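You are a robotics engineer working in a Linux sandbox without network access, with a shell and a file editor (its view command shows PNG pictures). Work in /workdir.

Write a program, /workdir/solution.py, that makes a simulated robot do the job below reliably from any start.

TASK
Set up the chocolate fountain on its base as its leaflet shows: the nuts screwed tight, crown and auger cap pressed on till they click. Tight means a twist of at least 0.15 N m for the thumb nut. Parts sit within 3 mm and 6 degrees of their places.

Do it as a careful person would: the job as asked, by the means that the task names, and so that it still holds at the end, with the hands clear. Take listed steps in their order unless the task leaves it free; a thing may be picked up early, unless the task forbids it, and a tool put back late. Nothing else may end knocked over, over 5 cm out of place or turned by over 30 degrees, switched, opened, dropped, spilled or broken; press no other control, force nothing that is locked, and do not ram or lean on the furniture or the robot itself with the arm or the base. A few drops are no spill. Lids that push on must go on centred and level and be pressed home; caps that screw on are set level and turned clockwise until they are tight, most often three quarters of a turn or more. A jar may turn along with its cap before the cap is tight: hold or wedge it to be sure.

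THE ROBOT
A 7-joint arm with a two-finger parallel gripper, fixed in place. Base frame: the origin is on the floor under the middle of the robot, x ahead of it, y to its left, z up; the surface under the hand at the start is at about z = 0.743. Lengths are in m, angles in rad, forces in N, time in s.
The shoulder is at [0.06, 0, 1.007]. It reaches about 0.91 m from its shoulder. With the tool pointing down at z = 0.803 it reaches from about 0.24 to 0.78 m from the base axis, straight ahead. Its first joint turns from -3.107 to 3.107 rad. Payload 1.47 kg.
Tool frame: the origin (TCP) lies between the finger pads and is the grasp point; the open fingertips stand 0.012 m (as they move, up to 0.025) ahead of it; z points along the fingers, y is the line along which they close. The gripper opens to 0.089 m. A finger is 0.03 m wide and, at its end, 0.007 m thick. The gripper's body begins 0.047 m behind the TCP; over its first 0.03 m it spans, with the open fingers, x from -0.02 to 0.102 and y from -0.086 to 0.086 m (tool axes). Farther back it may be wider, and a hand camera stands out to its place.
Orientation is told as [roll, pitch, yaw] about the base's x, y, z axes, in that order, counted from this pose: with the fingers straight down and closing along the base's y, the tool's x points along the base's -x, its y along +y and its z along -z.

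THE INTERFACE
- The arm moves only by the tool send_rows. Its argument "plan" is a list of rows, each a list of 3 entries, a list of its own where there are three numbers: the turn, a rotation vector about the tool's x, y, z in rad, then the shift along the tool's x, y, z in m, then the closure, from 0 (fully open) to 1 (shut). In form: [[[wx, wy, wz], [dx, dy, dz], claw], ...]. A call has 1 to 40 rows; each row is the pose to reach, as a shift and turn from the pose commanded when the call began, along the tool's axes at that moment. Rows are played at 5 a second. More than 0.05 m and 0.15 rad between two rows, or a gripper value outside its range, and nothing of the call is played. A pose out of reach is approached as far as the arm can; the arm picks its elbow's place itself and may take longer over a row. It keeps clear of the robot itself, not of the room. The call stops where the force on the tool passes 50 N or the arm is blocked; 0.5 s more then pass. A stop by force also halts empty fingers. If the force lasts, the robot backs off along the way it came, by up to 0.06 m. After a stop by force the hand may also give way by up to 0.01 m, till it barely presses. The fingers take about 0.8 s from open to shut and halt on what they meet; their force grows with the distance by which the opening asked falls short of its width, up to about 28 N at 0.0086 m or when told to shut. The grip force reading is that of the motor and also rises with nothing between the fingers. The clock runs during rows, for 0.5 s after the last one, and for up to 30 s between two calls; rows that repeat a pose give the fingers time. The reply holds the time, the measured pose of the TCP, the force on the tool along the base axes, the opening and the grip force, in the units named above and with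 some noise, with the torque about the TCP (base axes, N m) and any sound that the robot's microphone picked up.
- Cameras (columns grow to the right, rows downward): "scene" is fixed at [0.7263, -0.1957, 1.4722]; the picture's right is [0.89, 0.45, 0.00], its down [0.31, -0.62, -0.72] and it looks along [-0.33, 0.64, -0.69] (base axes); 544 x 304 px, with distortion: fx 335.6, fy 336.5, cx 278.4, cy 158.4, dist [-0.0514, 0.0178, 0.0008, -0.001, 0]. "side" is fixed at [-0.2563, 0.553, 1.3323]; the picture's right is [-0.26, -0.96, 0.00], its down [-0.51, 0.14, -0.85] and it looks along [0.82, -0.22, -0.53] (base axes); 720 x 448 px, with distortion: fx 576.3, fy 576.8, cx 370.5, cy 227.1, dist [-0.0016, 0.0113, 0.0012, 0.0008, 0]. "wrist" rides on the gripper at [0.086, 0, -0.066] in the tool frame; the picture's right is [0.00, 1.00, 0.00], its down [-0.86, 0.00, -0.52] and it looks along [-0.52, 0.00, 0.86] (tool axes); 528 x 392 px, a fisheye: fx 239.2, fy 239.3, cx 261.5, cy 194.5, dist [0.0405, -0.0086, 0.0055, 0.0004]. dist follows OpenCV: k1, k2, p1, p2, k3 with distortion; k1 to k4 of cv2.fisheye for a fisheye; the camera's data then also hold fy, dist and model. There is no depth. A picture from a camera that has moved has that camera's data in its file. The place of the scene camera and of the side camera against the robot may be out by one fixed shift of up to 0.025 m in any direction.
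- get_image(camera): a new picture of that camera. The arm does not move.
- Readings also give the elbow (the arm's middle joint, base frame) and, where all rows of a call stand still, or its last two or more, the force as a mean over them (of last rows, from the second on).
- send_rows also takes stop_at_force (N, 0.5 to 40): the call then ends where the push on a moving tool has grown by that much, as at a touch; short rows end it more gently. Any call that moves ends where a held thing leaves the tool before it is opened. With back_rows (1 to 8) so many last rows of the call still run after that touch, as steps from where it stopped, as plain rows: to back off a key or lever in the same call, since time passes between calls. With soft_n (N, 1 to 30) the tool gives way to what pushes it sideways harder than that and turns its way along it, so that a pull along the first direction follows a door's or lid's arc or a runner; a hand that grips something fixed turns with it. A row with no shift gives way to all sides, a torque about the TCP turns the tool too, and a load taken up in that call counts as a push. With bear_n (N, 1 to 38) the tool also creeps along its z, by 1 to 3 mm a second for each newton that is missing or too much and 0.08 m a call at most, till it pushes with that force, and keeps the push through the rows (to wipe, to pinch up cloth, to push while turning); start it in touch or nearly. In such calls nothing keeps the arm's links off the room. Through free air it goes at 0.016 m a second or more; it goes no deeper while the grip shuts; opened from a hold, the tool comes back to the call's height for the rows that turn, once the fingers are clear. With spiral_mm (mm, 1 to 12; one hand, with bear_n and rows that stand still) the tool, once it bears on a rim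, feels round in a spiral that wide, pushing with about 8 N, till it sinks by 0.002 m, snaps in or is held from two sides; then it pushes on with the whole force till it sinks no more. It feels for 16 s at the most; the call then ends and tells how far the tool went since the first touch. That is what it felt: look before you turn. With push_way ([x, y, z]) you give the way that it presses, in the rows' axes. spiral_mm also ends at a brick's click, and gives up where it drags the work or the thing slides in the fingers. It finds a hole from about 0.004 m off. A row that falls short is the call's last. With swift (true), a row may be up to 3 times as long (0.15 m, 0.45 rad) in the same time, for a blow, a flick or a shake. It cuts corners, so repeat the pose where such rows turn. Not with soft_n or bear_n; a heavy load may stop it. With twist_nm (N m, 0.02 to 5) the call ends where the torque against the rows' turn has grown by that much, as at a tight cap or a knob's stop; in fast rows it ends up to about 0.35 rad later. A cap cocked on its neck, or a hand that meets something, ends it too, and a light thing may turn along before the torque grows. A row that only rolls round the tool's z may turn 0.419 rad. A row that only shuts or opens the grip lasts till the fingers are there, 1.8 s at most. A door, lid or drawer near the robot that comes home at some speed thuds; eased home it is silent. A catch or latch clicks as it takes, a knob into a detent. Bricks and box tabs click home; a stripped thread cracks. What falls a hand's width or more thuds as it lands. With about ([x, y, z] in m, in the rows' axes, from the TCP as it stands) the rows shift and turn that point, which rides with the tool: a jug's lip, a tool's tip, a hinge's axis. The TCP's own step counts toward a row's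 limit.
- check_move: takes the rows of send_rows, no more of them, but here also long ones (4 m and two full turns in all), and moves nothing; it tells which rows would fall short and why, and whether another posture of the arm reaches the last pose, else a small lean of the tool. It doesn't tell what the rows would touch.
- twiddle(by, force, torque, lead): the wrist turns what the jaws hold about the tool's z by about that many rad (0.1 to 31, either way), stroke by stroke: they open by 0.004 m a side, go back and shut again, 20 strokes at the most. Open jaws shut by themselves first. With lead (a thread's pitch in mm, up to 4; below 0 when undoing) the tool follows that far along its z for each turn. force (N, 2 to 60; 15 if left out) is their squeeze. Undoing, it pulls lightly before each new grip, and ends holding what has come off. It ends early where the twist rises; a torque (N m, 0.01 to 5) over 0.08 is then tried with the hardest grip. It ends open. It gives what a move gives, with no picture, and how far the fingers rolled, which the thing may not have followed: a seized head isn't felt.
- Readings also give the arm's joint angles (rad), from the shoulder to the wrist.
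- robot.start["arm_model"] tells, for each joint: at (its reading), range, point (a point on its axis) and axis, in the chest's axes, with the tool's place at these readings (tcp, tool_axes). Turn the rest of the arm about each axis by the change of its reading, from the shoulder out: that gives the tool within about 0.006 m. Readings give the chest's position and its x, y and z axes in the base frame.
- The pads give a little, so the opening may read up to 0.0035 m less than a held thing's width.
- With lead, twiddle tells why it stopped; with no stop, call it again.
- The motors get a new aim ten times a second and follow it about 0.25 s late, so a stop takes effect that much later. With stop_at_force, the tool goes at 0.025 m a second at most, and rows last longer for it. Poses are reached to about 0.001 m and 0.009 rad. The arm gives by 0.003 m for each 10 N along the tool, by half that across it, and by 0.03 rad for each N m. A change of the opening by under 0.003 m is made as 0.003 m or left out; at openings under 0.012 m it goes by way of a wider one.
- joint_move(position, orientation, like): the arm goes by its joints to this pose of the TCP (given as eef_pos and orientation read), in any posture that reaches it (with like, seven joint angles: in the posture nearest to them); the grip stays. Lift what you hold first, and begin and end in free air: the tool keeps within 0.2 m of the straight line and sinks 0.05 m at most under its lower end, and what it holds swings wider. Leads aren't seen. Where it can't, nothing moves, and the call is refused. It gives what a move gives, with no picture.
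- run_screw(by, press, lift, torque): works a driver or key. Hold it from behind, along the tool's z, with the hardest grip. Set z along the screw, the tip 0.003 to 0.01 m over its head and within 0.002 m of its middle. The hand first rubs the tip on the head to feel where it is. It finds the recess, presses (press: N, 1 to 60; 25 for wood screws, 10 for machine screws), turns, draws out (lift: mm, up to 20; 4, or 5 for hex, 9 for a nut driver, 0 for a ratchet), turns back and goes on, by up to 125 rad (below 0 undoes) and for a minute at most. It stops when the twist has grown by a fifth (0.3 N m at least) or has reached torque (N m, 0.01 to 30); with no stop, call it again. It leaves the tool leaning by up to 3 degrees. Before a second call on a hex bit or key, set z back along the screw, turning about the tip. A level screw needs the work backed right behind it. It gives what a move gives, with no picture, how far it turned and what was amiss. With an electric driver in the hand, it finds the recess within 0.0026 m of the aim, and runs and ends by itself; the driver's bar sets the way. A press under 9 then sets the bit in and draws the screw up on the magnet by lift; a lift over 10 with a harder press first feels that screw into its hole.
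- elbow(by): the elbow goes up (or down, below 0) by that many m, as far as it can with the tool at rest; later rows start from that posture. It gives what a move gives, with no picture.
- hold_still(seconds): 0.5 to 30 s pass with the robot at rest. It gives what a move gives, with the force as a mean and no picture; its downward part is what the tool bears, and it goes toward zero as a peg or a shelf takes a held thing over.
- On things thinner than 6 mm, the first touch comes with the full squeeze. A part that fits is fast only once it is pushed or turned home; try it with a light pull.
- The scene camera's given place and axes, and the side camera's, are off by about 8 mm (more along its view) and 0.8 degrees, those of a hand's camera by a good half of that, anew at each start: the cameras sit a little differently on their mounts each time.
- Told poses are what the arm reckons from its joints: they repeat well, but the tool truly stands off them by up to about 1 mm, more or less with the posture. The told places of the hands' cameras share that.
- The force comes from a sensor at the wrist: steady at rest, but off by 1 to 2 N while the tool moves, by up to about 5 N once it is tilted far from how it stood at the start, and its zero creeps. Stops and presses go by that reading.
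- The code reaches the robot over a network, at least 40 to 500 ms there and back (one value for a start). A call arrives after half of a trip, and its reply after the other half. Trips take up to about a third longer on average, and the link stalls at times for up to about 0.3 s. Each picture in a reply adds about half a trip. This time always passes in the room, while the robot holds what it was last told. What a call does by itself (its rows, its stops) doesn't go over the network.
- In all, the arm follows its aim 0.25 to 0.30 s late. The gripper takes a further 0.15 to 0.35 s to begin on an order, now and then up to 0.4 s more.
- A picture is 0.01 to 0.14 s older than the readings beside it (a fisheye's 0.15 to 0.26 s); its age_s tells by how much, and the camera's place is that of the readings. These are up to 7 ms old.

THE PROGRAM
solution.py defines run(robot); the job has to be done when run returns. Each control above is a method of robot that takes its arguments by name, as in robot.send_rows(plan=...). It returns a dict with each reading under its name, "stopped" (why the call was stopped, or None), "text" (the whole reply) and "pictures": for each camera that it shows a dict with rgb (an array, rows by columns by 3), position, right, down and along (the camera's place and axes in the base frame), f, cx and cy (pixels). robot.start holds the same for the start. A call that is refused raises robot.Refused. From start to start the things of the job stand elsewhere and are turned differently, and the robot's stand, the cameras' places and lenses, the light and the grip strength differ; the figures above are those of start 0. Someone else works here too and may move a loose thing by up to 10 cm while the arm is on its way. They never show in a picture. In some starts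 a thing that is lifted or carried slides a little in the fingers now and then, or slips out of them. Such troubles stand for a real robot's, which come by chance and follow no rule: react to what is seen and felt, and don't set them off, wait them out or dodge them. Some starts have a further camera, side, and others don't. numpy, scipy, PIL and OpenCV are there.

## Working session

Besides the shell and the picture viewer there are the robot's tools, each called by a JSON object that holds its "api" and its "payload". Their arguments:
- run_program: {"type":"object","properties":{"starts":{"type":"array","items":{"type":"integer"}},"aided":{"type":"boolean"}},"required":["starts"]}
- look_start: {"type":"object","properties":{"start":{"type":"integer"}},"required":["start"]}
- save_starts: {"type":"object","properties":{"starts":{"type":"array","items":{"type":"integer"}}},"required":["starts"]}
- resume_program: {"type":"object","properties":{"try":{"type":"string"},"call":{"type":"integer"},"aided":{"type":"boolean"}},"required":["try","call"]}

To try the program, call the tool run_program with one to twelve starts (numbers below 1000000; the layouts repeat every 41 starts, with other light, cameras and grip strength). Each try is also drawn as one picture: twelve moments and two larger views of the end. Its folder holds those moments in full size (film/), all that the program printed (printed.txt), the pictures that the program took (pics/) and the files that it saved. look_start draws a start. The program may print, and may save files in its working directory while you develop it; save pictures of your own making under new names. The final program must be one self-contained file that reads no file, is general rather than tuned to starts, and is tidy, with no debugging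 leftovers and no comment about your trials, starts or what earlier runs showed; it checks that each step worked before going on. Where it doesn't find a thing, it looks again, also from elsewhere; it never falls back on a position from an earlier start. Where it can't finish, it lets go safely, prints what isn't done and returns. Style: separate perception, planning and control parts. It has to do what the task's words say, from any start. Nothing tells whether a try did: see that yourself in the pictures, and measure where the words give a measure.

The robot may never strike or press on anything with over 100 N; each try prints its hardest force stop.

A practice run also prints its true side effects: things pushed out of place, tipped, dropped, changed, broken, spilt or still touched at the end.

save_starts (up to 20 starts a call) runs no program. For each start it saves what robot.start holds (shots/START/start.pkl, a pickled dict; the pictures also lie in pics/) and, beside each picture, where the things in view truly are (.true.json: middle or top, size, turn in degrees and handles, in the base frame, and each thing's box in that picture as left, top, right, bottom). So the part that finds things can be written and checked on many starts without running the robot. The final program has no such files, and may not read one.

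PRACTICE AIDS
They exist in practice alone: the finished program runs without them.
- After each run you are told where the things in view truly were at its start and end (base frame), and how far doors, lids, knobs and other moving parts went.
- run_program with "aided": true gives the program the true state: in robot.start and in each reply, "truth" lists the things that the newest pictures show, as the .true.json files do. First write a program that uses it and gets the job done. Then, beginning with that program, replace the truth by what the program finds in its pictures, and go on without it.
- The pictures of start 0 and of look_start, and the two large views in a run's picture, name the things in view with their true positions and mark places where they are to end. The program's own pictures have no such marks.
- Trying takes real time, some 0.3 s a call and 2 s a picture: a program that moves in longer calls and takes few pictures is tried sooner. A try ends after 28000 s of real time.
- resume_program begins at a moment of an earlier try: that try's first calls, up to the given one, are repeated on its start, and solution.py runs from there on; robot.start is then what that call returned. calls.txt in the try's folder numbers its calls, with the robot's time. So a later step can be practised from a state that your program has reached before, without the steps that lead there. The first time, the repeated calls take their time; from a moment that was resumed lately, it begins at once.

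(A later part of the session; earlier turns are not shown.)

```bash
cd /workdir; wc -l dev/src/*.py dev/tail.py; cat dev/build.sh; cat dev/src/00_head.py dev/src/10_geometry.py dev/src/20_shapes.py
```

```text
    15 dev/src/00_head.py
   114 dev/src/10_geometry.py
   236 dev/src/20_shapes.py
    81 dev/src/30_views.py
   239 dev/src/31_fit.py
   184 dev/src/32_search.py
    51 dev/src/33_scene.py
    67 dev/src/34_tracking.py
    80 dev/src/41_kinematics.py
   386 dev/src/42_planner.py
   130 dev/src/50_arm.py
   262 dev/src/60_worker.py
   309 dev/src/70_job.py
    73 dev/tail.py
  2227 total
#!/bin/bash
# build.sh [final]
cd /workdir; cat dev/src/*.py > solution.py; [ "$1" = final ] || cat dev/tail.py >> solution.py; python3 -m py_compile solution.py && wc -l solution.py
"""Sets up the chocolate fountain on its base, in the order of its leaflet.

The order is: shaft seal, auger, tower, three thumb nuts, crumb screen, the four tiers from
the largest to the smallest, crown, auger cap.

The file has five parts: geometry and shapes, perception, planning, control, and the job.
Lengths are in m unless a table says mm, angles in rad, forces in N.
"""
import itertools

import cv2
import numpy as np
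from scipy.ndimage import distance_transform_edt, gaussian_filter1d
from scipy.optimize import least_squares
from scipy.spatial.transform import Rotation
# ======================================================================================
# Geometry
# ======================================================================================

MM = 0.001
DEG = np.pi / 180
UP = np.array([0.0, 0.0, 1.0])
TABLE_Z = 0.743


class Trouble(Exception):
    """A step cannot go on as planned."""


def rotation(vector):
    return Rotation.from_rotvec(vector).as_matrix()


def rotation_vector(matrix):
    return Rotation.from_matrix(matrix).as_rotvec()


def direction(heading):
    """The level unit vector (or vectors) with that heading."""
    heading = np.asarray(heading, float)
    return np.stack([np.cos(heading), np.sin(heading), 0 * heading], -1)


def heading_of(vector):
    return np.arctan2(vector[..., 1], vector[..., 0])


def wrap(angle, period=2 * np.pi):
    return (angle + period / 2) % period - period / 2


def norm(vectors):
    return np.linalg.norm(vectors, axis=-1)


def unit(vectors):
    return vectors / (norm(vectors)[..., None] + 1e-12)


def level(vector):
    return vector * [1.0, 1.0, 0.0]


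def attitude(heading, lean=0.0):
    """Tool axes with the camera toward `heading`; with `lean` the fingers point that way too."""
    return rotation(heading * UP) @ np.diag([1.0, -1.0, -1.0]) @ rotation([0.0, lean, 0.0])


class Pose:
    """A place p and axes R. `a @ b` chains two poses, `a @ points` carries points out of a."""

    def __init__(self, p=(0.0, 0.0, 0.0), R=np.eye(3)):
        self.p = np.array(p, float)
        R = np.asarray(R, float)
        self.R = 1.5 * R - 0.5 * R @ R.T @ R  # keeps rounding errors from growing

    def __matmul__(self, other):
        if isinstance(other, Pose):
            return Pose(self.p + self.R @ other.p, self.R @ other.R)
        return np.asarray(other, float) @ self.R.T + self.p

    def inverse(self):
        return Pose(-self.p @ self.R, self.R.T)

    def shifted(self, shift):
        return Pose(self.p + shift, self.R)

    def turned(self, vector, centre):
        """This pose after a turn by a rotation vector about a point."""
        turn = rotation(vector)
        return Pose(centre + turn @ (self.p - centre), turn @ self.R)

    def toward(self, goal, share):
        turn = rotation_vector(self.R.T @ goal.R)
        return Pose(self.p + share * (goal.p - self.p), self.R @ rotation(share * turn))

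    def gap(self, other):
        """The distance and the angle to another pose."""
        return norm(other.p - self.p), norm(rotation_vector(self.R.T @ other.R))

    @property
    def axis(self):
        return self.R[:, 2]

    @property
    def tilt(self):
        return np.arccos(np.clip(self.R[2, 2], -1, 1))

    @property
    def yaw(self):
        return np.arctan2(self.R[1, 0] - self.R[0, 1], self.R[0, 0] + self.R[1, 1])


def upright(p, yaw=0.0):
    return Pose(p, rotation(yaw * UP))


def spun(pose, yaws):
    """A pose turned about its own axis by each angle."""
    return [pose @ upright([0, 0, 0], yaw) for yaw in yaws]


def line(start, goal, step=0.04, turn=0.12):
    """Poses on the straight way from start (left out) to goal."""
    distance, angle = start.gap(goal)
    count = int(np.ceil(max(distance / step, angle / turn, 1)))
    return [start.toward(goal, k / count) for k in range(1, count + 1)]


# ======================================================================================
# Shapes of the parts and of the hand
# ======================================================================================


def stroke(corners, spacing=2 * MM):
    """Points and directions along a chain of straight edges."""
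    points, tangents = [], []
    for a, b in itertools.pairwise(np.asarray(corners, float)):
        count = max(1, round(norm(b - a) / spacing))
        points.append(a + np.outer((np.arange(count) + 0.5) / count, b - a))
        tangents.append(np.tile(unit(b - a), (count, 1)))
    return np.concatenate(points), np.concatenate(tangents)


def circle(radius, height, centre=np.zeros(3)):
    """Points and directions along a level circle."""
    angles = np.linspace(0, 2 * np.pi, int(np.clip(4.5 * radius / MM, 16, 120)), endpoint=False)
    return centre + radius * direction(angles) + height * UP, direction(angles + np.pi / 2)


def joined(edges):
    return tuple(np.concatenate(column) for column in zip(*edges))


def tube(inner, outer, bottom, top):
    return [(inner, bottom), (outer, bottom), (outer, top), (inner, top)]


class Turned:
    """A body of revolution. The outline runs outward, up and back in, as (radius, height) in mm."""

    def __init__(self, outline, rings=(), at=(0, 0, 0), sides=True):
        self.outline = MM * np.array(outline, float)
        self.at = MM * np.array(at, float)
        self.rings = [circle(MM * radius, MM * height, self.at) for radius, height in rings]
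        self.sides = sides
        self.start = self.outline
        self.run = np.roll(self.outline, -1, 0) - self.outline

    def edges(self, eye):
        """The rings, and the lines where the sides turn away from an eye."""
        eye = eye - self.at
        edges = list(self.rings)
        for (radius, height), (widening, rise) in zip(self.start, self.run):
            if not self.sides or rise < 3 * MM or radius == 0:
                continue
            cosine = (radius + widening / rise * (eye[2] - height)) / (np.hypot(*eye[:2]) + 1e-9)
            if abs(cosine) < 0.95:
                for way in direction(heading_of(eye) + np.arccos(cosine) * np.array([-1, 1])):
                    foot = self.at + radius * way + height * UP
                    edges.append(stroke([foot, foot + widening * way + rise * UP]))
        return edges

    def hides(self, eye, points):
        """Which points lie behind this body, seen from the eye."""
        eye, rays = eye - self.at, (points - eye)[:, None]
        (radius, height), (widening, rise) = self.start.T, self.run.T
        rise = np.where(rise == 0, 1e-5, rise)
        slope = widening / rise
        at_eye, growth = radius + slope * (eye[2] - height), slope * rays[..., 2]
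        a = rays[..., 0] ** 2 + rays[..., 1] ** 2 - growth ** 2
        b = rays[..., 0] * eye[0] + rays[..., 1] * eye[1] - at_eye * growth
        c = eye[0] ** 2 + eye[1] ** 2 - at_eye ** 2
        root = np.sqrt(np.maximum(b * b - a * c, 0))
        hidden = np.zeros(len(points), bool)
        for sign in (-1, 1):
            t = (sign * root - b) / (a + 1e-15)
            share = (eye[2] + t * rays[..., 2] - height) / rise
            hidden |= ((root > 0) & (t > 0) & ((1 - t) * norm(rays) > 1.5 * MM)
                       & (share > 0) & (share < 1)).any(1)
        return hidden


class Flight:
    """The auger's screw blade. Its upper end points along x."""

    RADIUS, PITCH, BOTTOM, TOP = 13 * MM, 16 * MM, 17 * MM, 145 * MM

    def __init__(self):
        self.at = np.zeros(3)
        self.outline = np.array(tube(0, self.RADIUS, 0, self.TOP))
        angles = -np.arange(0, 2 * np.pi * (self.TOP - self.BOTTOM) / self.PITCH, 0.25)
        rim = self.RADIUS * direction(angles) + np.outer(self.TOP + angles / (2 * np.pi) * self.PITCH, UP)
        self.lines = [stroke(rim, 1), stroke([rim[0], rim[0] - [7 * MM, 0, 0]], 0.5 * MM)]

    def edges(self, eye):
        return self.lines

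    def hides(self, eye, points):
        way = unit(eye - points)
        reach = 2 * self.RADIUS / np.maximum(norm(level(way)), 0.2)
        nearest = np.maximum(-(level(points) * way).sum(1) / (norm(level(way)) ** 2 + 1e-6) - reach / 2, 2 * MM)
        path = points[:, None] + (nearest[:, None] + np.outer(reach, np.linspace(0, 1, 16)))[..., None] * way[:, None]
        inside = (norm(level(path)) < self.RADIUS - 0.3 * MM) & (path[..., 2] < self.TOP) & (path[..., 2] > self.BOTTOM)
        sheet = np.floor((path[..., 2] - self.TOP) / self.PITCH - np.unwrap(heading_of(path)) / (2 * np.pi))
        return ((np.diff(sheet) != 0) & inside[:, 1:] & inside[:, :-1]).any(1)


class Shape:
    """A part: turned bodies, further edges and a coloured face, about its upright axis."""

    MARGIN = 60  # mm round the part for which its distance is tabled

    def __init__(self, name, bodies, lines=(), period=0.0, marks=(), colour=None, skirt=(), rests=()):
        self.name, self.bodies, self.lines = name, bodies, list(lines)
        self.period = period  # the turn after which it looks the same; 0 if it is round
        self.marks = MM * np.array(marks)  # circles to search for: edges, or of the part's colour
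        self.colour = colour
        self.rests = DEG * np.array(rests)  # for small parts: the tilts at which they can lie still
        outlines = [body.outline for body in bodies if not body.at.any()]
        outlines += [MM * np.array(skirt, float)] if skirt else []
        self.corners = np.concatenate(outlines)
        self.radius, self.top, self.bottom = *self.corners.max(0), self.corners[:, 1].min()
        self.middle = (self.top + self.bottom) / 2 * UP
        self._table = self._distances(outlines)

    def _distances(self, outlines):
        size = np.array([self.top - self.bottom, self.radius]) / MM + self.MARGIN
        solid = np.zeros(size.astype(int), np.uint8)
        for outline in outlines:
            cv2.fillPoly(solid, [np.round((outline - [0, self.bottom]) / MM).astype(np.int32)], 1)
        solid = np.maximum.accumulate(solid[::-1])[::-1]
        return MM * (distance_transform_edt(solid == 0) - distance_transform_edt(solid))

    def distance(self, points):
        """How far points are from the part and all that is under it."""
        rows = np.round((points[..., 2] - self.bottom) / MM).astype(int)
        columns = np.round(np.hypot(points[..., 0], points[..., 1]) / MM).astype(int)
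        return self._table[np.clip(rows, 0, len(self._table) - 1),
                           np.minimum(columns, self._table.shape[1] - 1)]

    def depth(self, tilt):
        """How far its lowest point is under its middle when it is tilted."""
        return ((self.corners - self.middle[1:]) @ [np.sin(tilt), -np.cos(tilt)]).max()

    def edges(self, eye, telling=False):
        """The edges as seen from an eye; with `telling`, only those that show how it is turned."""
        bodies = [body for body in self.bodies if not telling or body.at.any() or isinstance(body, Flight)]
        return joined(self.lines + [edge for body in bodies for edge in body.edges(eye)])

    def hides(self, eye, points):
        return np.any([body.hides(eye, points) for body in self.bodies], 0)


STUD_CIRCLE = 49.0
STUD_HEADINGS = np.array([0, 120, 240]) * DEG


def base_shape():
    """Its origin is the middle of the bowl's floor; x points to a stud."""
    bowl = Turned([(0, -72), (66, -72), (66, -3), (73, -3), (93.5, 19.5), (90.5, 21.5), (70.8, 0), (0, 0)],
                  [(70.8, 0), (90.5, 21.5), (93.5, 19.5)], sides=False)
    studs = [Turned(tube(0, 2.75, 0, 17.5), [(2.75, 0), (2.75, 17.5)], STUD_CIRCLE * way)
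             for way in direction(STUD_HEADINGS)]
    shaft = Turned(tube(0, 5, 0, 10), [(5, 0), (5, 10)])
    square = Turned(tube(0, 4, 10, 24), sides=False)
    return Shape("base", [bowl, shaft, square] + studs, period=120 * DEG, marks=[(70.8, 0), (93.5, 19.5)])


def auger_shape():
    core = Turned([(0, 0), (9, 0), (9, 16), (5, 16), (5, 146), (3, 146), (3, 161), (2, 162), (0, 162)],
                  [(9, 0), (5, 146), (3, 161)])
    return Shape("auger", [core, Flight()], period=360 * DEG, marks=[(8, 138), (6, 75)], colour="white")


def tower_shape():
    """x points along one of its feet."""
    heights, radii = [12, 50, 78, 106, 134, 157], [26.1, 23.8, 21.6, 19.4, 17.1]
    wall = [(radius, heights[k + end]) for k, radius in enumerate(radii) for end in (0, 1)]
    ledges = [(radius - 0.3, height) for radius, height in wall[1:-1:2]]
    body = Turned([(14.2, 12)] + wall + [(16.2, 158), (14.2, 158)], [wall[0], (16.2, 158), (14.2, 158)] + ledges)
    lines = []
    for heading in STUD_HEADINGS:
        turn = rotation(heading * UP)
        for side in (-1, 1):
            foot = [(38, 8.5 * side, 3.5), (55, 8.5 * side, 3.5), (59, 5 * side, 3.5), (59, 0, 3.5)]
            lines.append(stroke(MM * np.array(foot) @ turn.T, 1.3 * MM))
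        lines.append(circle(3.3 * MM, 3.5 * MM, STUD_CIRCLE * MM * turn[:, 0]))
    return Shape("tower", [body], lines, 120 * DEG, marks=[(14.2, 158), (16.5, 158), (19.2, 134)],
                 skirt=[(0, 0), (60, 0), (60, 4), (38, 4), (28, 20), (0, 20)])


def tier_shape(name, bore, collar, rim):
    """The skirt mirrors what is round it, so only the collar's edges are relied on."""
    skirt = [(rim - 1.5, 0), (rim, 1), ((2 * rim + collar) / 3, 9.5), (collar, 17)]
    rings = [(collar, 17), (collar, 27), (bore, 27), (bore, 15.4)]
    return Shape(name, [Turned(skirt + rings[1:], rings)], marks=rings[1:3])


BASE = base_shape()
SEAL = Shape("shaft seal", [Turned(tube(5.2, 11, 0, 10), [(11, 0), (11, 10), (5.2, 10), (5.2, 0)])],
             marks=[(8, 10)], colour="red", rests=[0, 90])
AUGER = auger_shape()
TOWER = tower_shape()
NUT = Shape("thumb nut", [Turned([(3.1, 0), (7.5, 0), (7.5, 6), (10.6, 6), (10.6, 16), (3.1, 16)],
                                 [(7.5, 0), (10.6, 6), (10.4, 16), (3.1, 16)])],
            marks=[(7, 16)], colour="dark", rests=[0, 54, 90, 180])
SCREEN = Shape("crumb screen", [Turned(tube(66.5, 69.5, 0, 24), tube(66.5, 69.5, 0, 24))],
               marks=[(66.5, 24), (69.5, 24)])
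TIERS = [tier_shape("largest tier", 24.3, 27.7, 61), tier_shape("large tier", 22.1, 25.4, 52),
         tier_shape("small tier", 19.9, 23.2, 43), tier_shape("smallest tier", 17.7, 21, 35)]
CROWN = Shape("crown", [Turned([(17.5, 0), (21, 0), (21, 8), (28, 20), (28, 22), (25.2, 22), (17.6, 11), (9.9, 11),
                                (9.9, 8), (17.5, 8)], [(28, 22), (25.2, 22), (17.6, 11), (9.9, 11)], sides=False)],
              marks=[(28, 22), (9.9, 11)])
CAP = Shape("auger cap", [Turned([(0, 0), (12.9, 0), (12.9, 25.5), (11, 28), (0, 28)], [(12.9, 0), (12.9, 25.5)])],
            marks=[(8, 27)], colour="white", rests=[0, 90])
SMALL = [CAP, SEAL, NUT]

FULL_OPENING = 0.0888
PAD_HALF_WIDTH = 15 * MM


def tip_reach(width):
    """How far the fingertips stand ahead of the TCP at an opening."""
    swing = 0.035465 - (FULL_OPENING - width) / 2
    return np.sqrt(0.055 ** 2 - swing ** 2) - 0.029939


def hand_boxes(width):
    """The hand as boxes in the tool frame: (lowest corner, highest corner) of each."""
    pad, tip = width / 2 / MM, tip_reach(width) / MM
    knuckle = 57 + 0.66 * pad
    finger = [((-16, pad, tip - 40), (16, pad + 7, tip)),
              ((-9, pad + 7, tip - 40), (9, pad + 14, tip - 10)),
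              ((-20, pad, tip - 56), (20, pad + 24, tip - 34)),
              ((-20, max(pad - 22, 0), -60), (20, pad + 32, tip - 48)),
              ((-12, pad, -75), (12, knuckle, -38))]
    other = [((x0, -y1, z0), (x1, -y0, z1)) for (x0, y0, z0), (x1, y1, z1) in finger]
    body = [((-24, -52, -80), (24, 52, -46)), ((-31, -52, -120), (31, 52, -80)),
            ((-38, -52, -190), (38, 52, -120)), ((-57, -16, -120), (-31, 16, -82))]
    camera = [((78, -14, -101), (112, 14, -66)), ((55, -10, -118), (85, 10, -88)),
              ((31, -10, -130), (58, 10, -105))]
    return MM * np.array(finger + other + body + camera, float)
```

```bash
cd /workdir; cat dev/src/30_views.py dev/src/31_fit.py
```

```text
# ======================================================================================
# Perception
# ======================================================================================

CAMERA_PITCH = np.arcsin(0.51693)
CAMERA_MOUNT = Pose([0.0864, 0.0, -0.0669],
                    [[0, -np.cos(CAMERA_PITCH), -np.sin(CAMERA_PITCH)],
                     [1, 0, 0],
                     [0, -np.sin(CAMERA_PITCH), np.cos(CAMERA_PITCH)]])
MAT_SIZE = np.array([0.59, 0.38])
MAT_THICKNESS = 6 * MM


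def nudged(pose, change):
    """A pose after a small shift and turn, six numbers along its own axes."""
    return pose @ Pose(change[:3], rotation(change[3:6]))


def sample(image, pixels, how=cv2.INTER_LINEAR):
    """The image's values at pixel places given in an array of any shape."""
    flat = pixels.reshape(-1, 2).astype(np.float32)
    grid = np.resize(flat, (len(flat) // 1024 + 1, 1024, 2))
    values = cv2.remap(image, grid[..., 0], grid[..., 1], how)
    return values.reshape(1024 * len(grid), -1)[:len(flat)].reshape(pixels.shape[:-1] + image.shape[2:])


class Picture:
    """A picture with its camera's lens and place."""

    def __init__(self, data):
        self.rgb = np.ascontiguousarray(data["rgb"])
        self.focus = np.array([data["f"], data.get("fy", data["f"])])
        self.centre = np.array([data["cx"], data["cy"]])
        self.fisheye = data.get("model") == "fisheye"
        bend = np.array(data.get("dist", np.zeros(4)), float)
        self.bend = bend[:4] if self.fisheye else np.r_[bend[:2], 0, 0]
        self.camera = Pose(data["position"], np.c_[data["right"], data["down"], data["along"]])

    def pixels(self, points, camera=None):
        camera = camera or self.camera
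        q = (points - camera.p) @ camera.R
        off_axis = np.hypot(q[..., 0], q[..., 1]) + 1e-12
        if self.fisheye:
            t = np.arctan2(off_axis, q[..., 2])
        else:
            t = np.minimum(off_axis / np.maximum(q[..., 2], 1e-6), 3.0)
        t2, k = t * t, self.bend
        bent = t * (1 + t2 * (k[0] + t2 * (k[1] + t2 * (k[2] + t2 * k[3]))))
        return q[..., :2] * (bent / off_axis)[..., None] * self.focus + self.centre


def is_blue(colours):
    red, green, blue = np.moveaxis(colours + 1.0, -1, 0)
    return (blue > 1.2 * red) & (green > 1.12 * red) & (blue < 1.5 * green) & (blue > 30)


def find_mat(pictures):
    """The pose of the blue mat, x along its length: the rectangle that covers most blue."""
    cell, half = 0.005, 240
    steps = cell * np.arange(-half, half + 1)
    x, y = np.meshgrid(steps, steps)
    ground = np.stack([x, y, np.full_like(x, TABLE_Z)], -1)
    votes = np.zeros(x.shape, np.float32)
    for picture in pictures:
        smooth = cv2.GaussianBlur(picture.rgb, (0, 0), 1)
        votes += is_blue(sample(smooth, picture.pixels(ground)))
    votes = np.minimum(votes, 2) ** 2
    box = tuple(int(size) for size in MAT_SIZE / cell // 2 * 2 + 1)
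    best = (0.0, None)
    for degrees in range(180):
        turn = cv2.getRotationMatrix2D((half, half), degrees, 1)
        cover = cv2.blur(cv2.warpAffine(votes, turn, votes.shape), box)
        row, column = np.unravel_index(cover.argmax(), cover.shape)
        if cover[row, column] > best[0]:
            axes = upright([0, 0, TABLE_Z], degrees * DEG)
            best = (cover[row, column], axes @ Pose([steps[column], steps[row], 0]))
    if best[0] < 0.3:
        raise Trouble("the mat with the parts is not in sight")
    return best[1]


class Thing:
    """A part in the room."""

    def __init__(self, shape, pose):
        self.shape, self.pose = shape, pose
        self.share = 0.0  # how much of its outline was found when it was last looked for

    @property
    def middle(self):
        return self.pose @ self.shape.middle

    @property
    def toppled(self):
        return self.shape in SMALL and self.pose.tilt > 30 * DEG

    def distance(self, points):
        local = self.pose.inverse() @ points
        distance = self.shape.distance(local)
        return np.maximum(distance, -local[..., 2]) if self.toppled else distance

    def hides(self, eye, points):
        inverse = self.pose.inverse()
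        return self.shape.hides(inverse @ eye, inverse @ points)

    def edges(self, eye, telling=False):
        points, tangents = self.shape.edges(self.pose.inverse() @ eye, telling)
        return self.pose @ points, tangents @ self.pose.R.T


def carry(things, pose):
    """Moves things as one, so that the first gets to a pose."""
    change = pose @ things[0].pose.inverse()
    for thing in things:
        thing.pose = change @ thing.pose


class View(Picture):
    """A picture of the hand's camera, with the hand's pose and opening."""

    GAMMA = 1.5
    STEP = 0.25  # pixels between the samples across an edge

    def __init__(self, data, tool, width, mount):
        super().__init__(data)
        self.tool, self.width = tool, width
        self.camera = tool @ mount
        self.light = (self.rgb.astype(np.float32) / 255) ** self.GAMMA

    def framed(self, pixels, border=5):
        size = np.array(self.rgb.shape[1::-1])
        return ((pixels > border) & (pixels < size - border)).all(-1) & (norm(pixels - self.centre) < 255)

    def behind_hand(self, points, margin=1 * MM):
        inverse = self.tool.inverse()
        eye = inverse @ self.camera.p
        rays = (inverse @ points - eye)[:, None, None] + 1e-12
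        boxes = hand_boxes(self.width)[:-3] + margin * np.array([[-1], [1]])
        crossings = (boxes - eye) / rays
        entry, leave = crossings.min(2).max(2), crossings.max(2).min(2)
        return ((entry < leave) & (entry < 1) & (leave > 0)).any(1)

    def sees(self, points, things):
        seen = self.framed(self.pixels(points)) & ~self.behind_hand(points)
        eye = self.camera.p
        for thing in things:
            size = np.hypot(thing.shape.radius, (thing.shape.top - thing.shape.bottom) / 2)
            near = np.flatnonzero(seen & (norm(np.cross(unit(points - eye), thing.middle - eye)) < size))
            if len(near):
                seen[near] = ~thing.hides(eye, points[near])
        return seen

    def edge_strength(self, pixels, normals, reach, brightening=False):
        """Along each normal: how strong an edge lies at each offset, from 0 to 1."""
        offsets = np.arange(-reach, reach + self.STEP / 2, self.STEP)
        across = pixels[:, None] + offsets[:, None] * normals[:, None]
        along = 1.2 * np.c_[-normals[:, 1], normals[:, 0]][:, None]
        left, middle, right = (sample(self.light, across + side * along, cv2.INTER_CUBIC) for side in (-1, 0, 1))
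        mean, blur = (left + middle + right) / 3, 0.6 / self.STEP
        slopes = gaussian_filter1d(mean, blur, axis=1, order=1) / self.STEP
        slope = slopes.sum(2) / np.sqrt(3) if brightening else norm(slopes)
        skew = norm(gaussian_filter1d(right - left, blur, axis=1)) / 2.4
        grey_levels = (slope - 0.7 * skew) * 100 / np.cbrt(np.abs(mean).mean(2) + 0.003)
        peaks = np.zeros(slope.shape, bool)
        peaks[:, 2:-2] = (slope[:, 2:-2] > slope[:, 1:-3]) & (slope[:, 2:-2] >= slope[:, 3:-1])
        return np.where(peaks, np.tanh(np.clip(grey_levels - 1, 0, None) / 6), 0)


class Trace:
    """Edges of a model in a view. `locate(x, points)` gives their pixels for the unknowns x."""

    def __init__(self, view, locate, points, tangents, brighter=None, weight=1.0):
        self.view, self.locate, self.points, self.tangents = view, locate, points, tangents
        self.brighter = brighter  # where given, the way in which the picture gets brighter
        self.weight = weight

    def linearised(self, x, spread):
        """The pixels, their normals, and how far they move along those for each unknown."""
        pixels = self.locate(x, self.points)
        tangents = unit(self.locate(x, self.points + 1e-4 * self.tangents) - pixels)
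        normals = np.c_[tangents[:, 1], -tangents[:, 0]]
        if self.brighter is not None:
            way = self.locate(x, self.points + 1e-4 * self.brighter) - pixels
            normals *= np.sign((way * normals).sum(1))[:, None]
        moves = [((self.locate(x + 0.01 * step, self.points) - pixels) * normals).sum(1) / 0.01
                 for step in np.diag(spread)]
        return pixels, normals, np.transpose(moves)


def align(traces_at, spread, rounds=3, tries=3000, start=None):
    """The unknowns that put a model's edges on the pictures' edges, and the share that then fit.

    The unknowns are expected within `spread` of zero. Many guesses are scored against edges
    looked up along the model's normals; the best are drawn to the nearest edges.
    """
    spread = np.array(spread, float) + 1e-9
    x = np.zeros(len(spread)) if start is None else np.array(start, float)
    random = np.random.default_rng(0)
    share = 0.0
    for scale in 0.35 ** np.arange(rounds):
        traces = [trace for trace in traces_at(x) if len(trace.points)]
        if sum(len(trace.points) for trace in traces) < 12:
            return x, 0.0
        linear = [trace.linearised(x, spread) for trace in traces]
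        moves = np.concatenate([part[2] for part in linear]).astype(np.float32)
        reach = int(np.clip(2.2 * scale * np.percentile(norm(moves), 90) + 3, 4, 30))
        strength = np.concatenate([trace.view.edge_strength(pixels, normals, reach, trace.brighter is not None)
                                   for trace, (pixels, normals, _) in zip(traces, linear)])
        weights = np.concatenate([np.full(len(trace.points), trace.weight) for trace in traces])
        guesses = scale * random.standard_normal((int(tries * scale) + 1, len(x))).astype(np.float32)
        guesses[0] = 0
        step, share = _best_step(strength * weights[:, None], moves, guesses, x / spread)
        x = x + step * spread
        share /= weights.sum()
    return x, share


def _best_step(strength, moves, guesses, offset):
    count, length = strength.shape
    places = View.STEP * (np.arange(length) - length // 2)
    evidence = 0.3  # neighbouring points of an edge do not count as independent

    def look_up(table, steps, points=np.arange(count)):
        columns = np.rint(steps @ moves[points].T / View.STEP).astype(int) + length // 2
        return table[points, np.clip(columns, 0, length - 1)]

    def merit(gain, steps, points=np.arange(count)):
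        fitting = look_up(np.minimum(gain, strength.max()), steps, points).mean(1) * count
        return evidence * fitting - 0.5 * ((steps + offset) ** 2).sum(1), fitting

    steps = guesses
    for blur, kept in ((1.4, 24), (0.9, 8), (0.6, 3)):
        kernel = np.exp(-0.5 * ((places[:, None] - places) / blur) ** 2)
        gain = strength @ kernel
        target = (strength * places) @ kernel / (gain + 1e-9)
        some = np.arange(0, count, 1 + count // 500)
        steps = steps[np.argsort(-merit(gain, steps, some)[0])[:kept]]
        for _ in range(8):
            pull = evidence / blur ** 2 * look_up(np.minimum(gain, strength.max()), steps)
            normal = (pull[:, None] * moves.T) @ moves + np.eye(len(offset))
            steps = np.linalg.solve(normal, ((pull * look_up(target, steps)) @ moves - offset)[..., None])[..., 0]
    merits, fitting = merit(gain, steps)
    return steps[merits.argmax()], fitting[merits.argmax()]


def fit(things, views, others, spread, frame=None, telling=False, **options):
    """Moves things as one onto their edges in the views; gives the share of edges that fit.

    `spread` is how far they may shift along and turn about the axes of `frame`.
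    """
    frame = frame or Pose(things[0].pose.p)
    carried = [frame.inverse() @ thing.pose for thing in things]

    def place(x):
        for thing, pose in zip(things, carried):
            thing.pose = nudged(frame, x) @ pose

    def traces_at(x):
        place(x)
        inverse = nudged(frame, x).inverse()
        for view in views:
            points, tangents = joined([thing.edges(view.camera.p, telling) for thing in things
                                       if thing.shape.period or not telling])
            seen = view.sees(points, things + others)
            yield Trace(view, lambda x, points, view=view: view.pixels(nudged(frame, x) @ points),
                        inverse @ points[seen], tangents[seen] @ inverse.R.T)

    x, share = align(traces_at, spread, **options)
    place(x)
    return share


def finger_edges(width):
    """Edges of the dark fingers against the room: points, directions, and the way outward."""
    pad, tip = width / 2 / MM + 0.05, tip_reach(width) / MM
    edges = []
    for side in (-1, 1):
        lines = [((16.23, pad + 6.79, tip - 4), (16.23, pad + 6.79, tip - 12), (1, 1, 0)),
                 ((15, pad + 3.2, tip - 1.7), (15, pad + 5.5, tip - 1.7), (1, 0, 1))]
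        if width > 0.03:
            lines += [((-10, pad, tip - 1.62), (10, pad, tip - 1.62), (0, -1, 1)),
                      ((-14.66, pad, tip - 6), (-14.66, pad, tip - 34), (-1, -1, 0))]
        for a, b, outward in lines:
            points, tangents = stroke(MM * np.array([a, b]) * [1, side, 1], 0.9 * MM)
            edges.append((points, tangents, np.tile(np.multiply(outward, [1, side, 1]), (len(points), 1))))
    return joined(edges)


def calibrate(views, mount, spread, things=(), others=()):
    """The camera's true place on the hand: from the fingers, and from things seen from many sides."""
    poses = [thing.pose for thing in things]
    palm = stroke(MM * np.array([(20.83, -16, -46.06), (20.83, 16, -46.06)]))

    def traces_at(x):
        for view in views:
            def on_hand(x, points, view=view):
                return view.pixels(points, nudged(mount, x))

            view.camera = view.tool @ nudged(mount, x)
            yield Trace(view, on_hand, *finger_edges(view.width), weight=2 / len(views))
            yield Trace(view, on_hand, *palm, weight=2 / len(views))
        for k, (thing, pose) in enumerate(zip(things, poses)):
            thing.pose = pose.shifted(x[6 + 3 * k:9 + 3 * k])
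            for view in views:
                def in_room(x, points, view=view, k=k):
                    return view.pixels(points + x[6 + 3 * k:9 + 3 * k], view.tool @ nudged(mount, x))

                points, tangents = thing.edges(view.camera.p)
                seen = view.sees(points, list(things) + list(others))
                yield Trace(view, in_room, points[seen] - x[6 + 3 * k:9 + 3 * k], tangents[seen])

    x, share = align(traces_at, list(spread) + [1.5 * MM, 1.5 * MM, 0.7 * MM] * len(things),
                     tries=300 if things else 20000)
    for view in views:
        view.camera = view.tool @ nudged(mount, x)
    for k, (thing, pose) in enumerate(zip(things, poses)):
        thing.pose = pose.shifted(x[6 + 3 * k:9 + 3 * k])
    return nudged(mount, x), share
```

```bash
cd /workdir; cat dev/src/32_search.py dev/src/33_scene.py dev/src/34_tracking.py
```

```text
def has_colour(colour, relative):
    """Which colours, told as multiples of the mat's, are a part's red, dark or white."""
    red, green, blue = np.moveaxis(relative, -1, 0)
    if colour == "red":
        return (red > 2.3 * green) & (green > 0.15) & (green < 1.2) & (red > 0.9)
    grey = (red > 1.12 * green) & (red < 1.7 * green) & (blue > 0.72 * green)
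    return grey & ((green < 0.9) if colour == "dark" else (green > 1.2))


def colour_of_mat(mat, views):
    spots = mat @ np.array([(x, y, 0) for x in np.linspace(-0.25, 0.25, 30) for y in np.linspace(-0.16, 0.16, 20)])
    colours = np.concatenate([sample(view.rgb, view.pixels(spots[view.sees(spots, [])])) for view in views])
    return np.median(colours[is_blue(colours)], 0)


class TopView:
    """Views laid onto level planes. What truly lies in a plane is at one place in all of them."""

    CELL = 1.25 * MM

    def __init__(self, views, frame, size, mat_colour):
        x, y = np.meshgrid(*(np.arange(-length / 2, length / 2, self.CELL) for length in size))
        self.ground = frame @ np.stack([x, y, 0 * x], -1)
        self.views, self.frame, self.size, self.mat_colour = views, frame, size, mat_colour
        self.layers = {}

    def _layer(self, height):
        if height not in self.layers:
            plane = self.ground + height * UP
            self.layers[height] = []
            for view in self.views:
                coarse = plane[::6, ::6]
                seen = view.sees(coarse.reshape(-1, 3), []).reshape(coarse.shape[:2])
                sight = view.camera.p - coarse
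                weight = seen * np.clip(sight[..., 2], 0, None) ** 2 / np.maximum(norm(sight), 0.2) ** 4
                weight = cv2.resize(weight.astype(np.float32), plane.shape[1::-1])
                self.layers[height].append((sample(view.rgb, view.pixels(plane)), weight))
        return self.layers[height]

    def _blend(self, height, measure):
        layer = self._layer(height)
        return sum(measure(image) * weight for image, weight in layer) / (sum(weight for _, weight in layer) + 1)

    @staticmethod
    def _edge_ways(image):
        """Edge directions as complex numbers of twice the angle, so that opposite ways agree."""
        image = image.astype(np.float32)
        gradient = cv2.Sobel(image, -1, 1, 0) + 1j * cv2.Sobel(image, -1, 0, 1)
        doubled = (gradient ** 2).mean(2)
        return doubled / (np.abs(doubled) + 40 ** 2)

    def _ring_score(self, radius, height):
        reach = int(radius / self.CELL) + 4
        offsets = np.arange(-reach, reach + 1) + 1j * np.arange(-reach, reach + 1)[:, None]
        band = np.exp(-(np.abs(offsets) - radius / self.CELL) ** 2)
        kernel = band * np.exp(2j * np.angle(offsets)) / band.sum()
        ways = self._blend(height, self._edge_ways)
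        return sum(cv2.filter2D(part(ways).astype(np.float32), -1, part(kernel), borderType=cv2.BORDER_CONSTANT)
                   for part in (np.real, np.imag))

    def _spot_score(self, colour, radius, height):
        share = self._blend(height, lambda image: has_colour(colour, image / self.mat_colour)).astype(np.float32)
        inner, outer = (cv2.GaussianBlur(share, (0, 0), scale * radius / self.CELL) for scale in (0.7, 2.5))
        return inner - outer

    def candidates(self, shape, taken, count):
        """The likeliest places of a part, away from the things already found."""
        heights = shape.marks[:, 1] - shape.bottom
        score = np.mean([self._spot_score(shape.colour, radius, height) if shape.colour
                         else self._ring_score(radius, height)
                         for radius, height in zip(shape.marks[:, 0], heights)], 0)
        for thing in taken:
            score[norm(level(self.ground - thing.pose.p)) < footprint(thing.shape) + 0.5 * footprint(shape)] = -1
        for _ in range(count):
            place = self.ground.reshape(-1, 3)[score.argmax()]
            if score.max() < 0.08:
                return
            yield place - shape.bottom * UP
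            score[norm(self.ground - place) < 12 * MM] = -1

    def margin(self, point):
        """How far a point is inside the outline of the area."""
        return (self.size / 2 - np.abs(self.frame.inverse() @ point)[:2]).min()


def footprint(shape):
    """The radius within which no other part can stand."""
    return {BASE: 0.066, TOWER: 0.026}.get(shape, 0.9 * shape.radius)


def colour_share(thing, views, others, mat_colour):
    """How much of a part's marked face shows its colour."""
    points = thing.pose @ np.concatenate([circle(*mark)[0] for mark in thing.shape.marks])
    hits = [has_colour(thing.shape.colour, sample(view.rgb, view.pixels(points[view.sees(points, others)])) / mat_colour)
            for view in views]
    return np.concatenate(hits + [[False]]).mean()


def fit_among(thing, poses, views, others, spread):
    """Fits a thing from each of several first guesses, and keeps the best."""
    results = []
    for pose in poses:
        thing.pose = pose
        share = fit([thing], views, others, spread, Pose(thing.middle), rounds=1, tries=300) if len(poses) > 1 else 1
        results.append((share, thing.pose))
    thing.pose = max(results, key=lambda result: result[0])[1]
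    return fit([thing], views, others, spread, Pose(thing.middle))


def fit_rest(thing, views, others, share):
    """Tries the other ways in which a small part may lie. A toppled one has to fit clearly better."""
    shape, results = thing.shape, [(share - 0.07 * thing.toppled, share, thing.pose)]
    for tilt in shape.rests:
        turns = [rotation(tilt * way) for way in direction(np.arange(0, 360, 30 if 0 < tilt < np.pi else 360) * DEG)]
        other = Thing(shape, thing.pose)
        share = fit_among(other, [Pose(thing.middle - R @ shape.middle, R) for R in turns], views, others,
                          [2 * MM, 2 * MM, 2 * MM, 8 * DEG, 8 * DEG, 8 * DEG])
        results.append((share - 0.07 * other.toppled - 0.02, share, other.pose))
    _, share, thing.pose = max(results, key=lambda result: result[0])
    return share


def nearest_views(views, point, others=(), count=4):
    seeing = [view for view in views if view.sees(point[None], others)[0]]
    return sorted(seeing, key=lambda view: norm(view.camera.p - point))[:count]


def fit_turn(things, views, others, reach=np.pi, handicap=0.0):
    """Finds how parts that are not round are turned about the first one's axis.

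    They are looked for within `reach` either way. Any turn away has to beat the handicap.
    """
    start, shape = things[0].pose, things[0].shape
    step = 18 * DEG if shape is AUGER else 5 * DEG
    count = round(min(reach, shape.period / 2) / step)
    results = []
    for k in range(-count, count + 1):
        carry(things, start @ upright([0, 0, 0], k * step))
        share = fit(things, views, others, [0.3 * MM, 0.3 * MM, 0, 0, 0, step / 3], things[0].pose,
                    telling=True, rounds=1, tries=100)
        results.append((share - handicap * bool(k), things[0].pose))
    carry(things, max(results, key=lambda result: result[0])[1])


def settle(thing, views, others):
    """Fits a part that stands on the table, starting from its rough place."""
    shape = thing.shape
    lean = 8 * DEG if shape in (SEAL, NUT) else 3 * DEG if shape is CAP else 0 if shape in (BASE, AUGER) else 1 * DEG
    lift = 0.5 * MM if shape in (BASE, AUGER) else 1.2 * MM
    share = fit_among(thing, [thing.pose], views, others, [2.5 * MM, 2.5 * MM, lift, lean, lean, 0])
    if shape.period and share > 0.2:
        fit_turn([thing], views, others)
        share = fit_among(thing, [thing.pose], views, others, [1 * MM, 1 * MM, lift, lean, lean, 2 * MM / shape.radius])
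    return share


def detect(wanted, views, top_view, known, floor=()):
    """Finds the wanted shapes (a list, with repeats) among the known things. Best fits go first.

    `floor` are further things, on which the parts may stand. Beside the mat a fit has to be better.
    """
    found = []
    for group in ([BASE], [TOWER], [SCREEN], TIERS + [CROWN], [AUGER], SMALL):
        options, others = [], known + found + list(floor)
        for shape in (shape for shape in group if shape in wanted):
            for place in top_view.candidates(shape, known + found, 3 + len(group) // 2 + wanted.count(shape)):
                thing = Thing(shape, Pose(place))
                near = nearest_views(views, place + shape.top * UP, others)
                share = settle(thing, near, others)
                if shape in SMALL and colour_share(thing, near, others, top_view.mat_colour) > 0.3:
                    share = fit_rest(thing, near, others, share)
                if shape.colour:
                    share *= min(1, colour_share(thing, near, others, top_view.mat_colour) / 0.6)
                options.append((share, thing))
        for share, thing in sorted(options, key=lambda option: -option[0]):
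            free = all(norm(level(thing.middle - other.middle)) > 0.8 * (footprint(thing.shape) + footprint(other.shape))
                       for other in found)
            least = 0.45 if top_view.margin(thing.middle) < 0.08 else 0.35 if thing.shape in SMALL else 0.3
            if share > least and free and sum(other.shape is thing.shape for other in found) < wanted.count(thing.shape):
                thing.share = share
                found.append(thing)
    return found


class Scene:
    """What is known of the table: the mat, the loose parts, and the fountain as far as it is built."""

    def __init__(self, mat):
        self.mat = mat  # its y axis points away from the robot
        self.mat_colour = None
        self.loose = []
        self.built = []
        self.unknown = 0.0  # how far up to beware of parts that have not been found

    @property
    def things(self):
        return self.built + self.loose

    @property
    def base(self):
        return self.built[0]

    def find(self, shape):
        return [thing for thing in self.loose if thing.shape is shape]

    def top_view(self, views):
        return TopView(views, self.mat, MAT_SIZE + 0.24, self.mat_colour)

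    def bowl_view(self, views):
        return TopView(views, Pose(self.base.pose.p), np.array([0.16, 0.16]), self.mat_colour)

    def others(self, *things):
        return [thing for thing in self.things if thing not in things]

    def distance(self, points, ignore=()):
        """How far points are from the table and the parts, up to about 6 cm."""
        local = self.mat.inverse() @ points
        on_mat = (np.abs(local[..., :2]) < MAT_SIZE / 2 - 0.03).all(-1)
        distance = np.minimum(local[..., 2] + np.where(on_mat, 3 * MM, MAT_THICKNESS + 3 * MM), 0.06)
        for thing in self.others(*ignore):
            offsets = points - thing.pose.p
            reach = thing.shape.radius + 0.05 + thing.shape.top * np.sin(thing.pose.tilt)
            near = (np.abs(offsets[..., 0]) < reach) & (np.abs(offsets[..., 1]) < reach)
            distance[near] = np.minimum(distance[near], thing.distance(points[near]))
        return distance

    def surroundings(self, points):
        """How far points are from where unknown things may stand: on the mat, beside it and behind it."""
        x, y, z = np.moveaxis(self.mat.inverse() @ points, -1, 0)
        beside = np.clip(1.5 * (np.abs(x) - MAT_SIZE[0] / 2 - 0.03), 0, 0.11)
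        behind = np.clip(1.8 * (y - MAT_SIZE[1] / 2 - 0.04), 0, 0.28)
        height = np.maximum(np.maximum(beside, behind), self.unknown)
        return np.where(height > 0, 0.55 * (z - height), 0.06)


def refit(thing, views, others, mat_colour):
    """Fits a loose part to close views; tells whether the last of them still shows it there."""
    shape, before = thing.shape, thing.pose
    lean = 4 * DEG if shape in (SEAL, NUT) else 0.3 * DEG if shape is AUGER else 1.5 * DEG
    spread = [1.5 * MM, 1.5 * MM, 0.7 * MM, lean, lean, lean * thing.toppled]
    share = fit_among(thing, [before], views, others, spread)
    if shape in SMALL and share < 0.8 * thing.share:
        fit_rest(thing, views, others, share)
    if shape.period:
        fit_turn([thing], views, others, handicap=0.02)
        fit_among(thing, [thing.pose], views, others, spread[:5] + [1 * MM / shape.radius])
    share = fit([Thing(shape, thing.pose)], views[-1:], others, [0.3 * MM] * 3 + [0] * 3, rounds=1, tries=30)
    if shape in SMALL:
        share *= min(1, colour_share(thing, views[-1:], others, mat_colour) / 0.5)
    there = share >= max(0.3 if shape in SMALL else 0.22, 0.5 * thing.share)
    thing.pose, thing.share = (thing.pose, share) if there else (before, 0.0)
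    return there


def fit_held(thing, view):
    """Fits a part between the pads, where it may have slid, swung or spun; gives the share that fits."""
    closing, pinch = view.tool.R[:, 1], view.tool @ [0, 0, tip_reach(view.width) - 6 * MM]

    def fit_from(pose, slide, swing, spin=0.0):
        thing.pose = pose
        sideways = unit(np.cross(closing, pose.axis))
        frame = Pose(pinch, np.c_[sideways, np.cross(pose.axis, sideways), pose.axis])
        return fit([thing], [view], [], [slide, 0.2 * MM, slide, 0.3 * DEG, swing, spin], frame), thing.pose

    start = thing.pose
    results = [(0.0, fit_from(start, 0.5 * MM, 0.8 * DEG)), (0.06, fit_from(start, 4 * MM, 7 * DEG))]
    if max(share for _, (share, _) in results) < 0.85 * thing.share:
        results += [(0.12, fit_from(start.turned(swing * DEG * closing, pinch), 4 * MM, 5 * DEG))
                    for swing in (-36, -24, -12, 12, 24, 36)]
    thing.share, thing.pose = max(results, key=lambda result: result[1][0] - result[0])[1]
    if thing.shape is TOWER:
        fit_turn([thing], [view], [], 40 * DEG, handicap=0.05)
        thing.share = fit_from(thing.pose, 0.5 * MM, 0.5 * DEG, 1 * DEG)[0]
    return thing.share


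def fit_fountain(built, views, others, shift=1 * MM, turn=0.0):
    """Fits the base with all that is on it; with `turn`, it is looked for that far either way.

    Once the studs are covered, its turn neither shows nor matters.
    """
    studs_show = all(thing.shape is not SCREEN for thing in built)
    if shift > 1 * MM:
        base = Thing(BASE, built[0].pose)
        fit([base], views, others + built[1:], [shift, shift, 0.3 * MM, 0, 0, 0])
        carry(built, base.pose)
    if turn and studs_show:
        fit_turn(built, views, others, turn)
    return fit(built, views, others, [1 * MM, 1 * MM, 0.3 * MM, 0, 0, (2.5 if turn else 1.5) * DEG * studs_show])


def fit_seated(thing, seat, views, others):
    """Fits a part that was put on its seat, or that has clearly stayed too high over it."""
    lean = min(2 * DEG, 1.5 * MM / thing.shape.radius, 3 * MM / thing.shape.top)
    results = []
    for rise in np.arange(0, 13, 3) * MM:
        share = fit_among(thing, [seat.shifted(rise * UP)], views, others, [0.5 * MM, 0.5 * MM, 1 * MM, lean, lean, 0])
        results.append((share - 0.04 * bool(rise), share, thing.pose))
    _, thing.share, thing.pose = max(results, key=lambda result: result[0])
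    return thing.share
```

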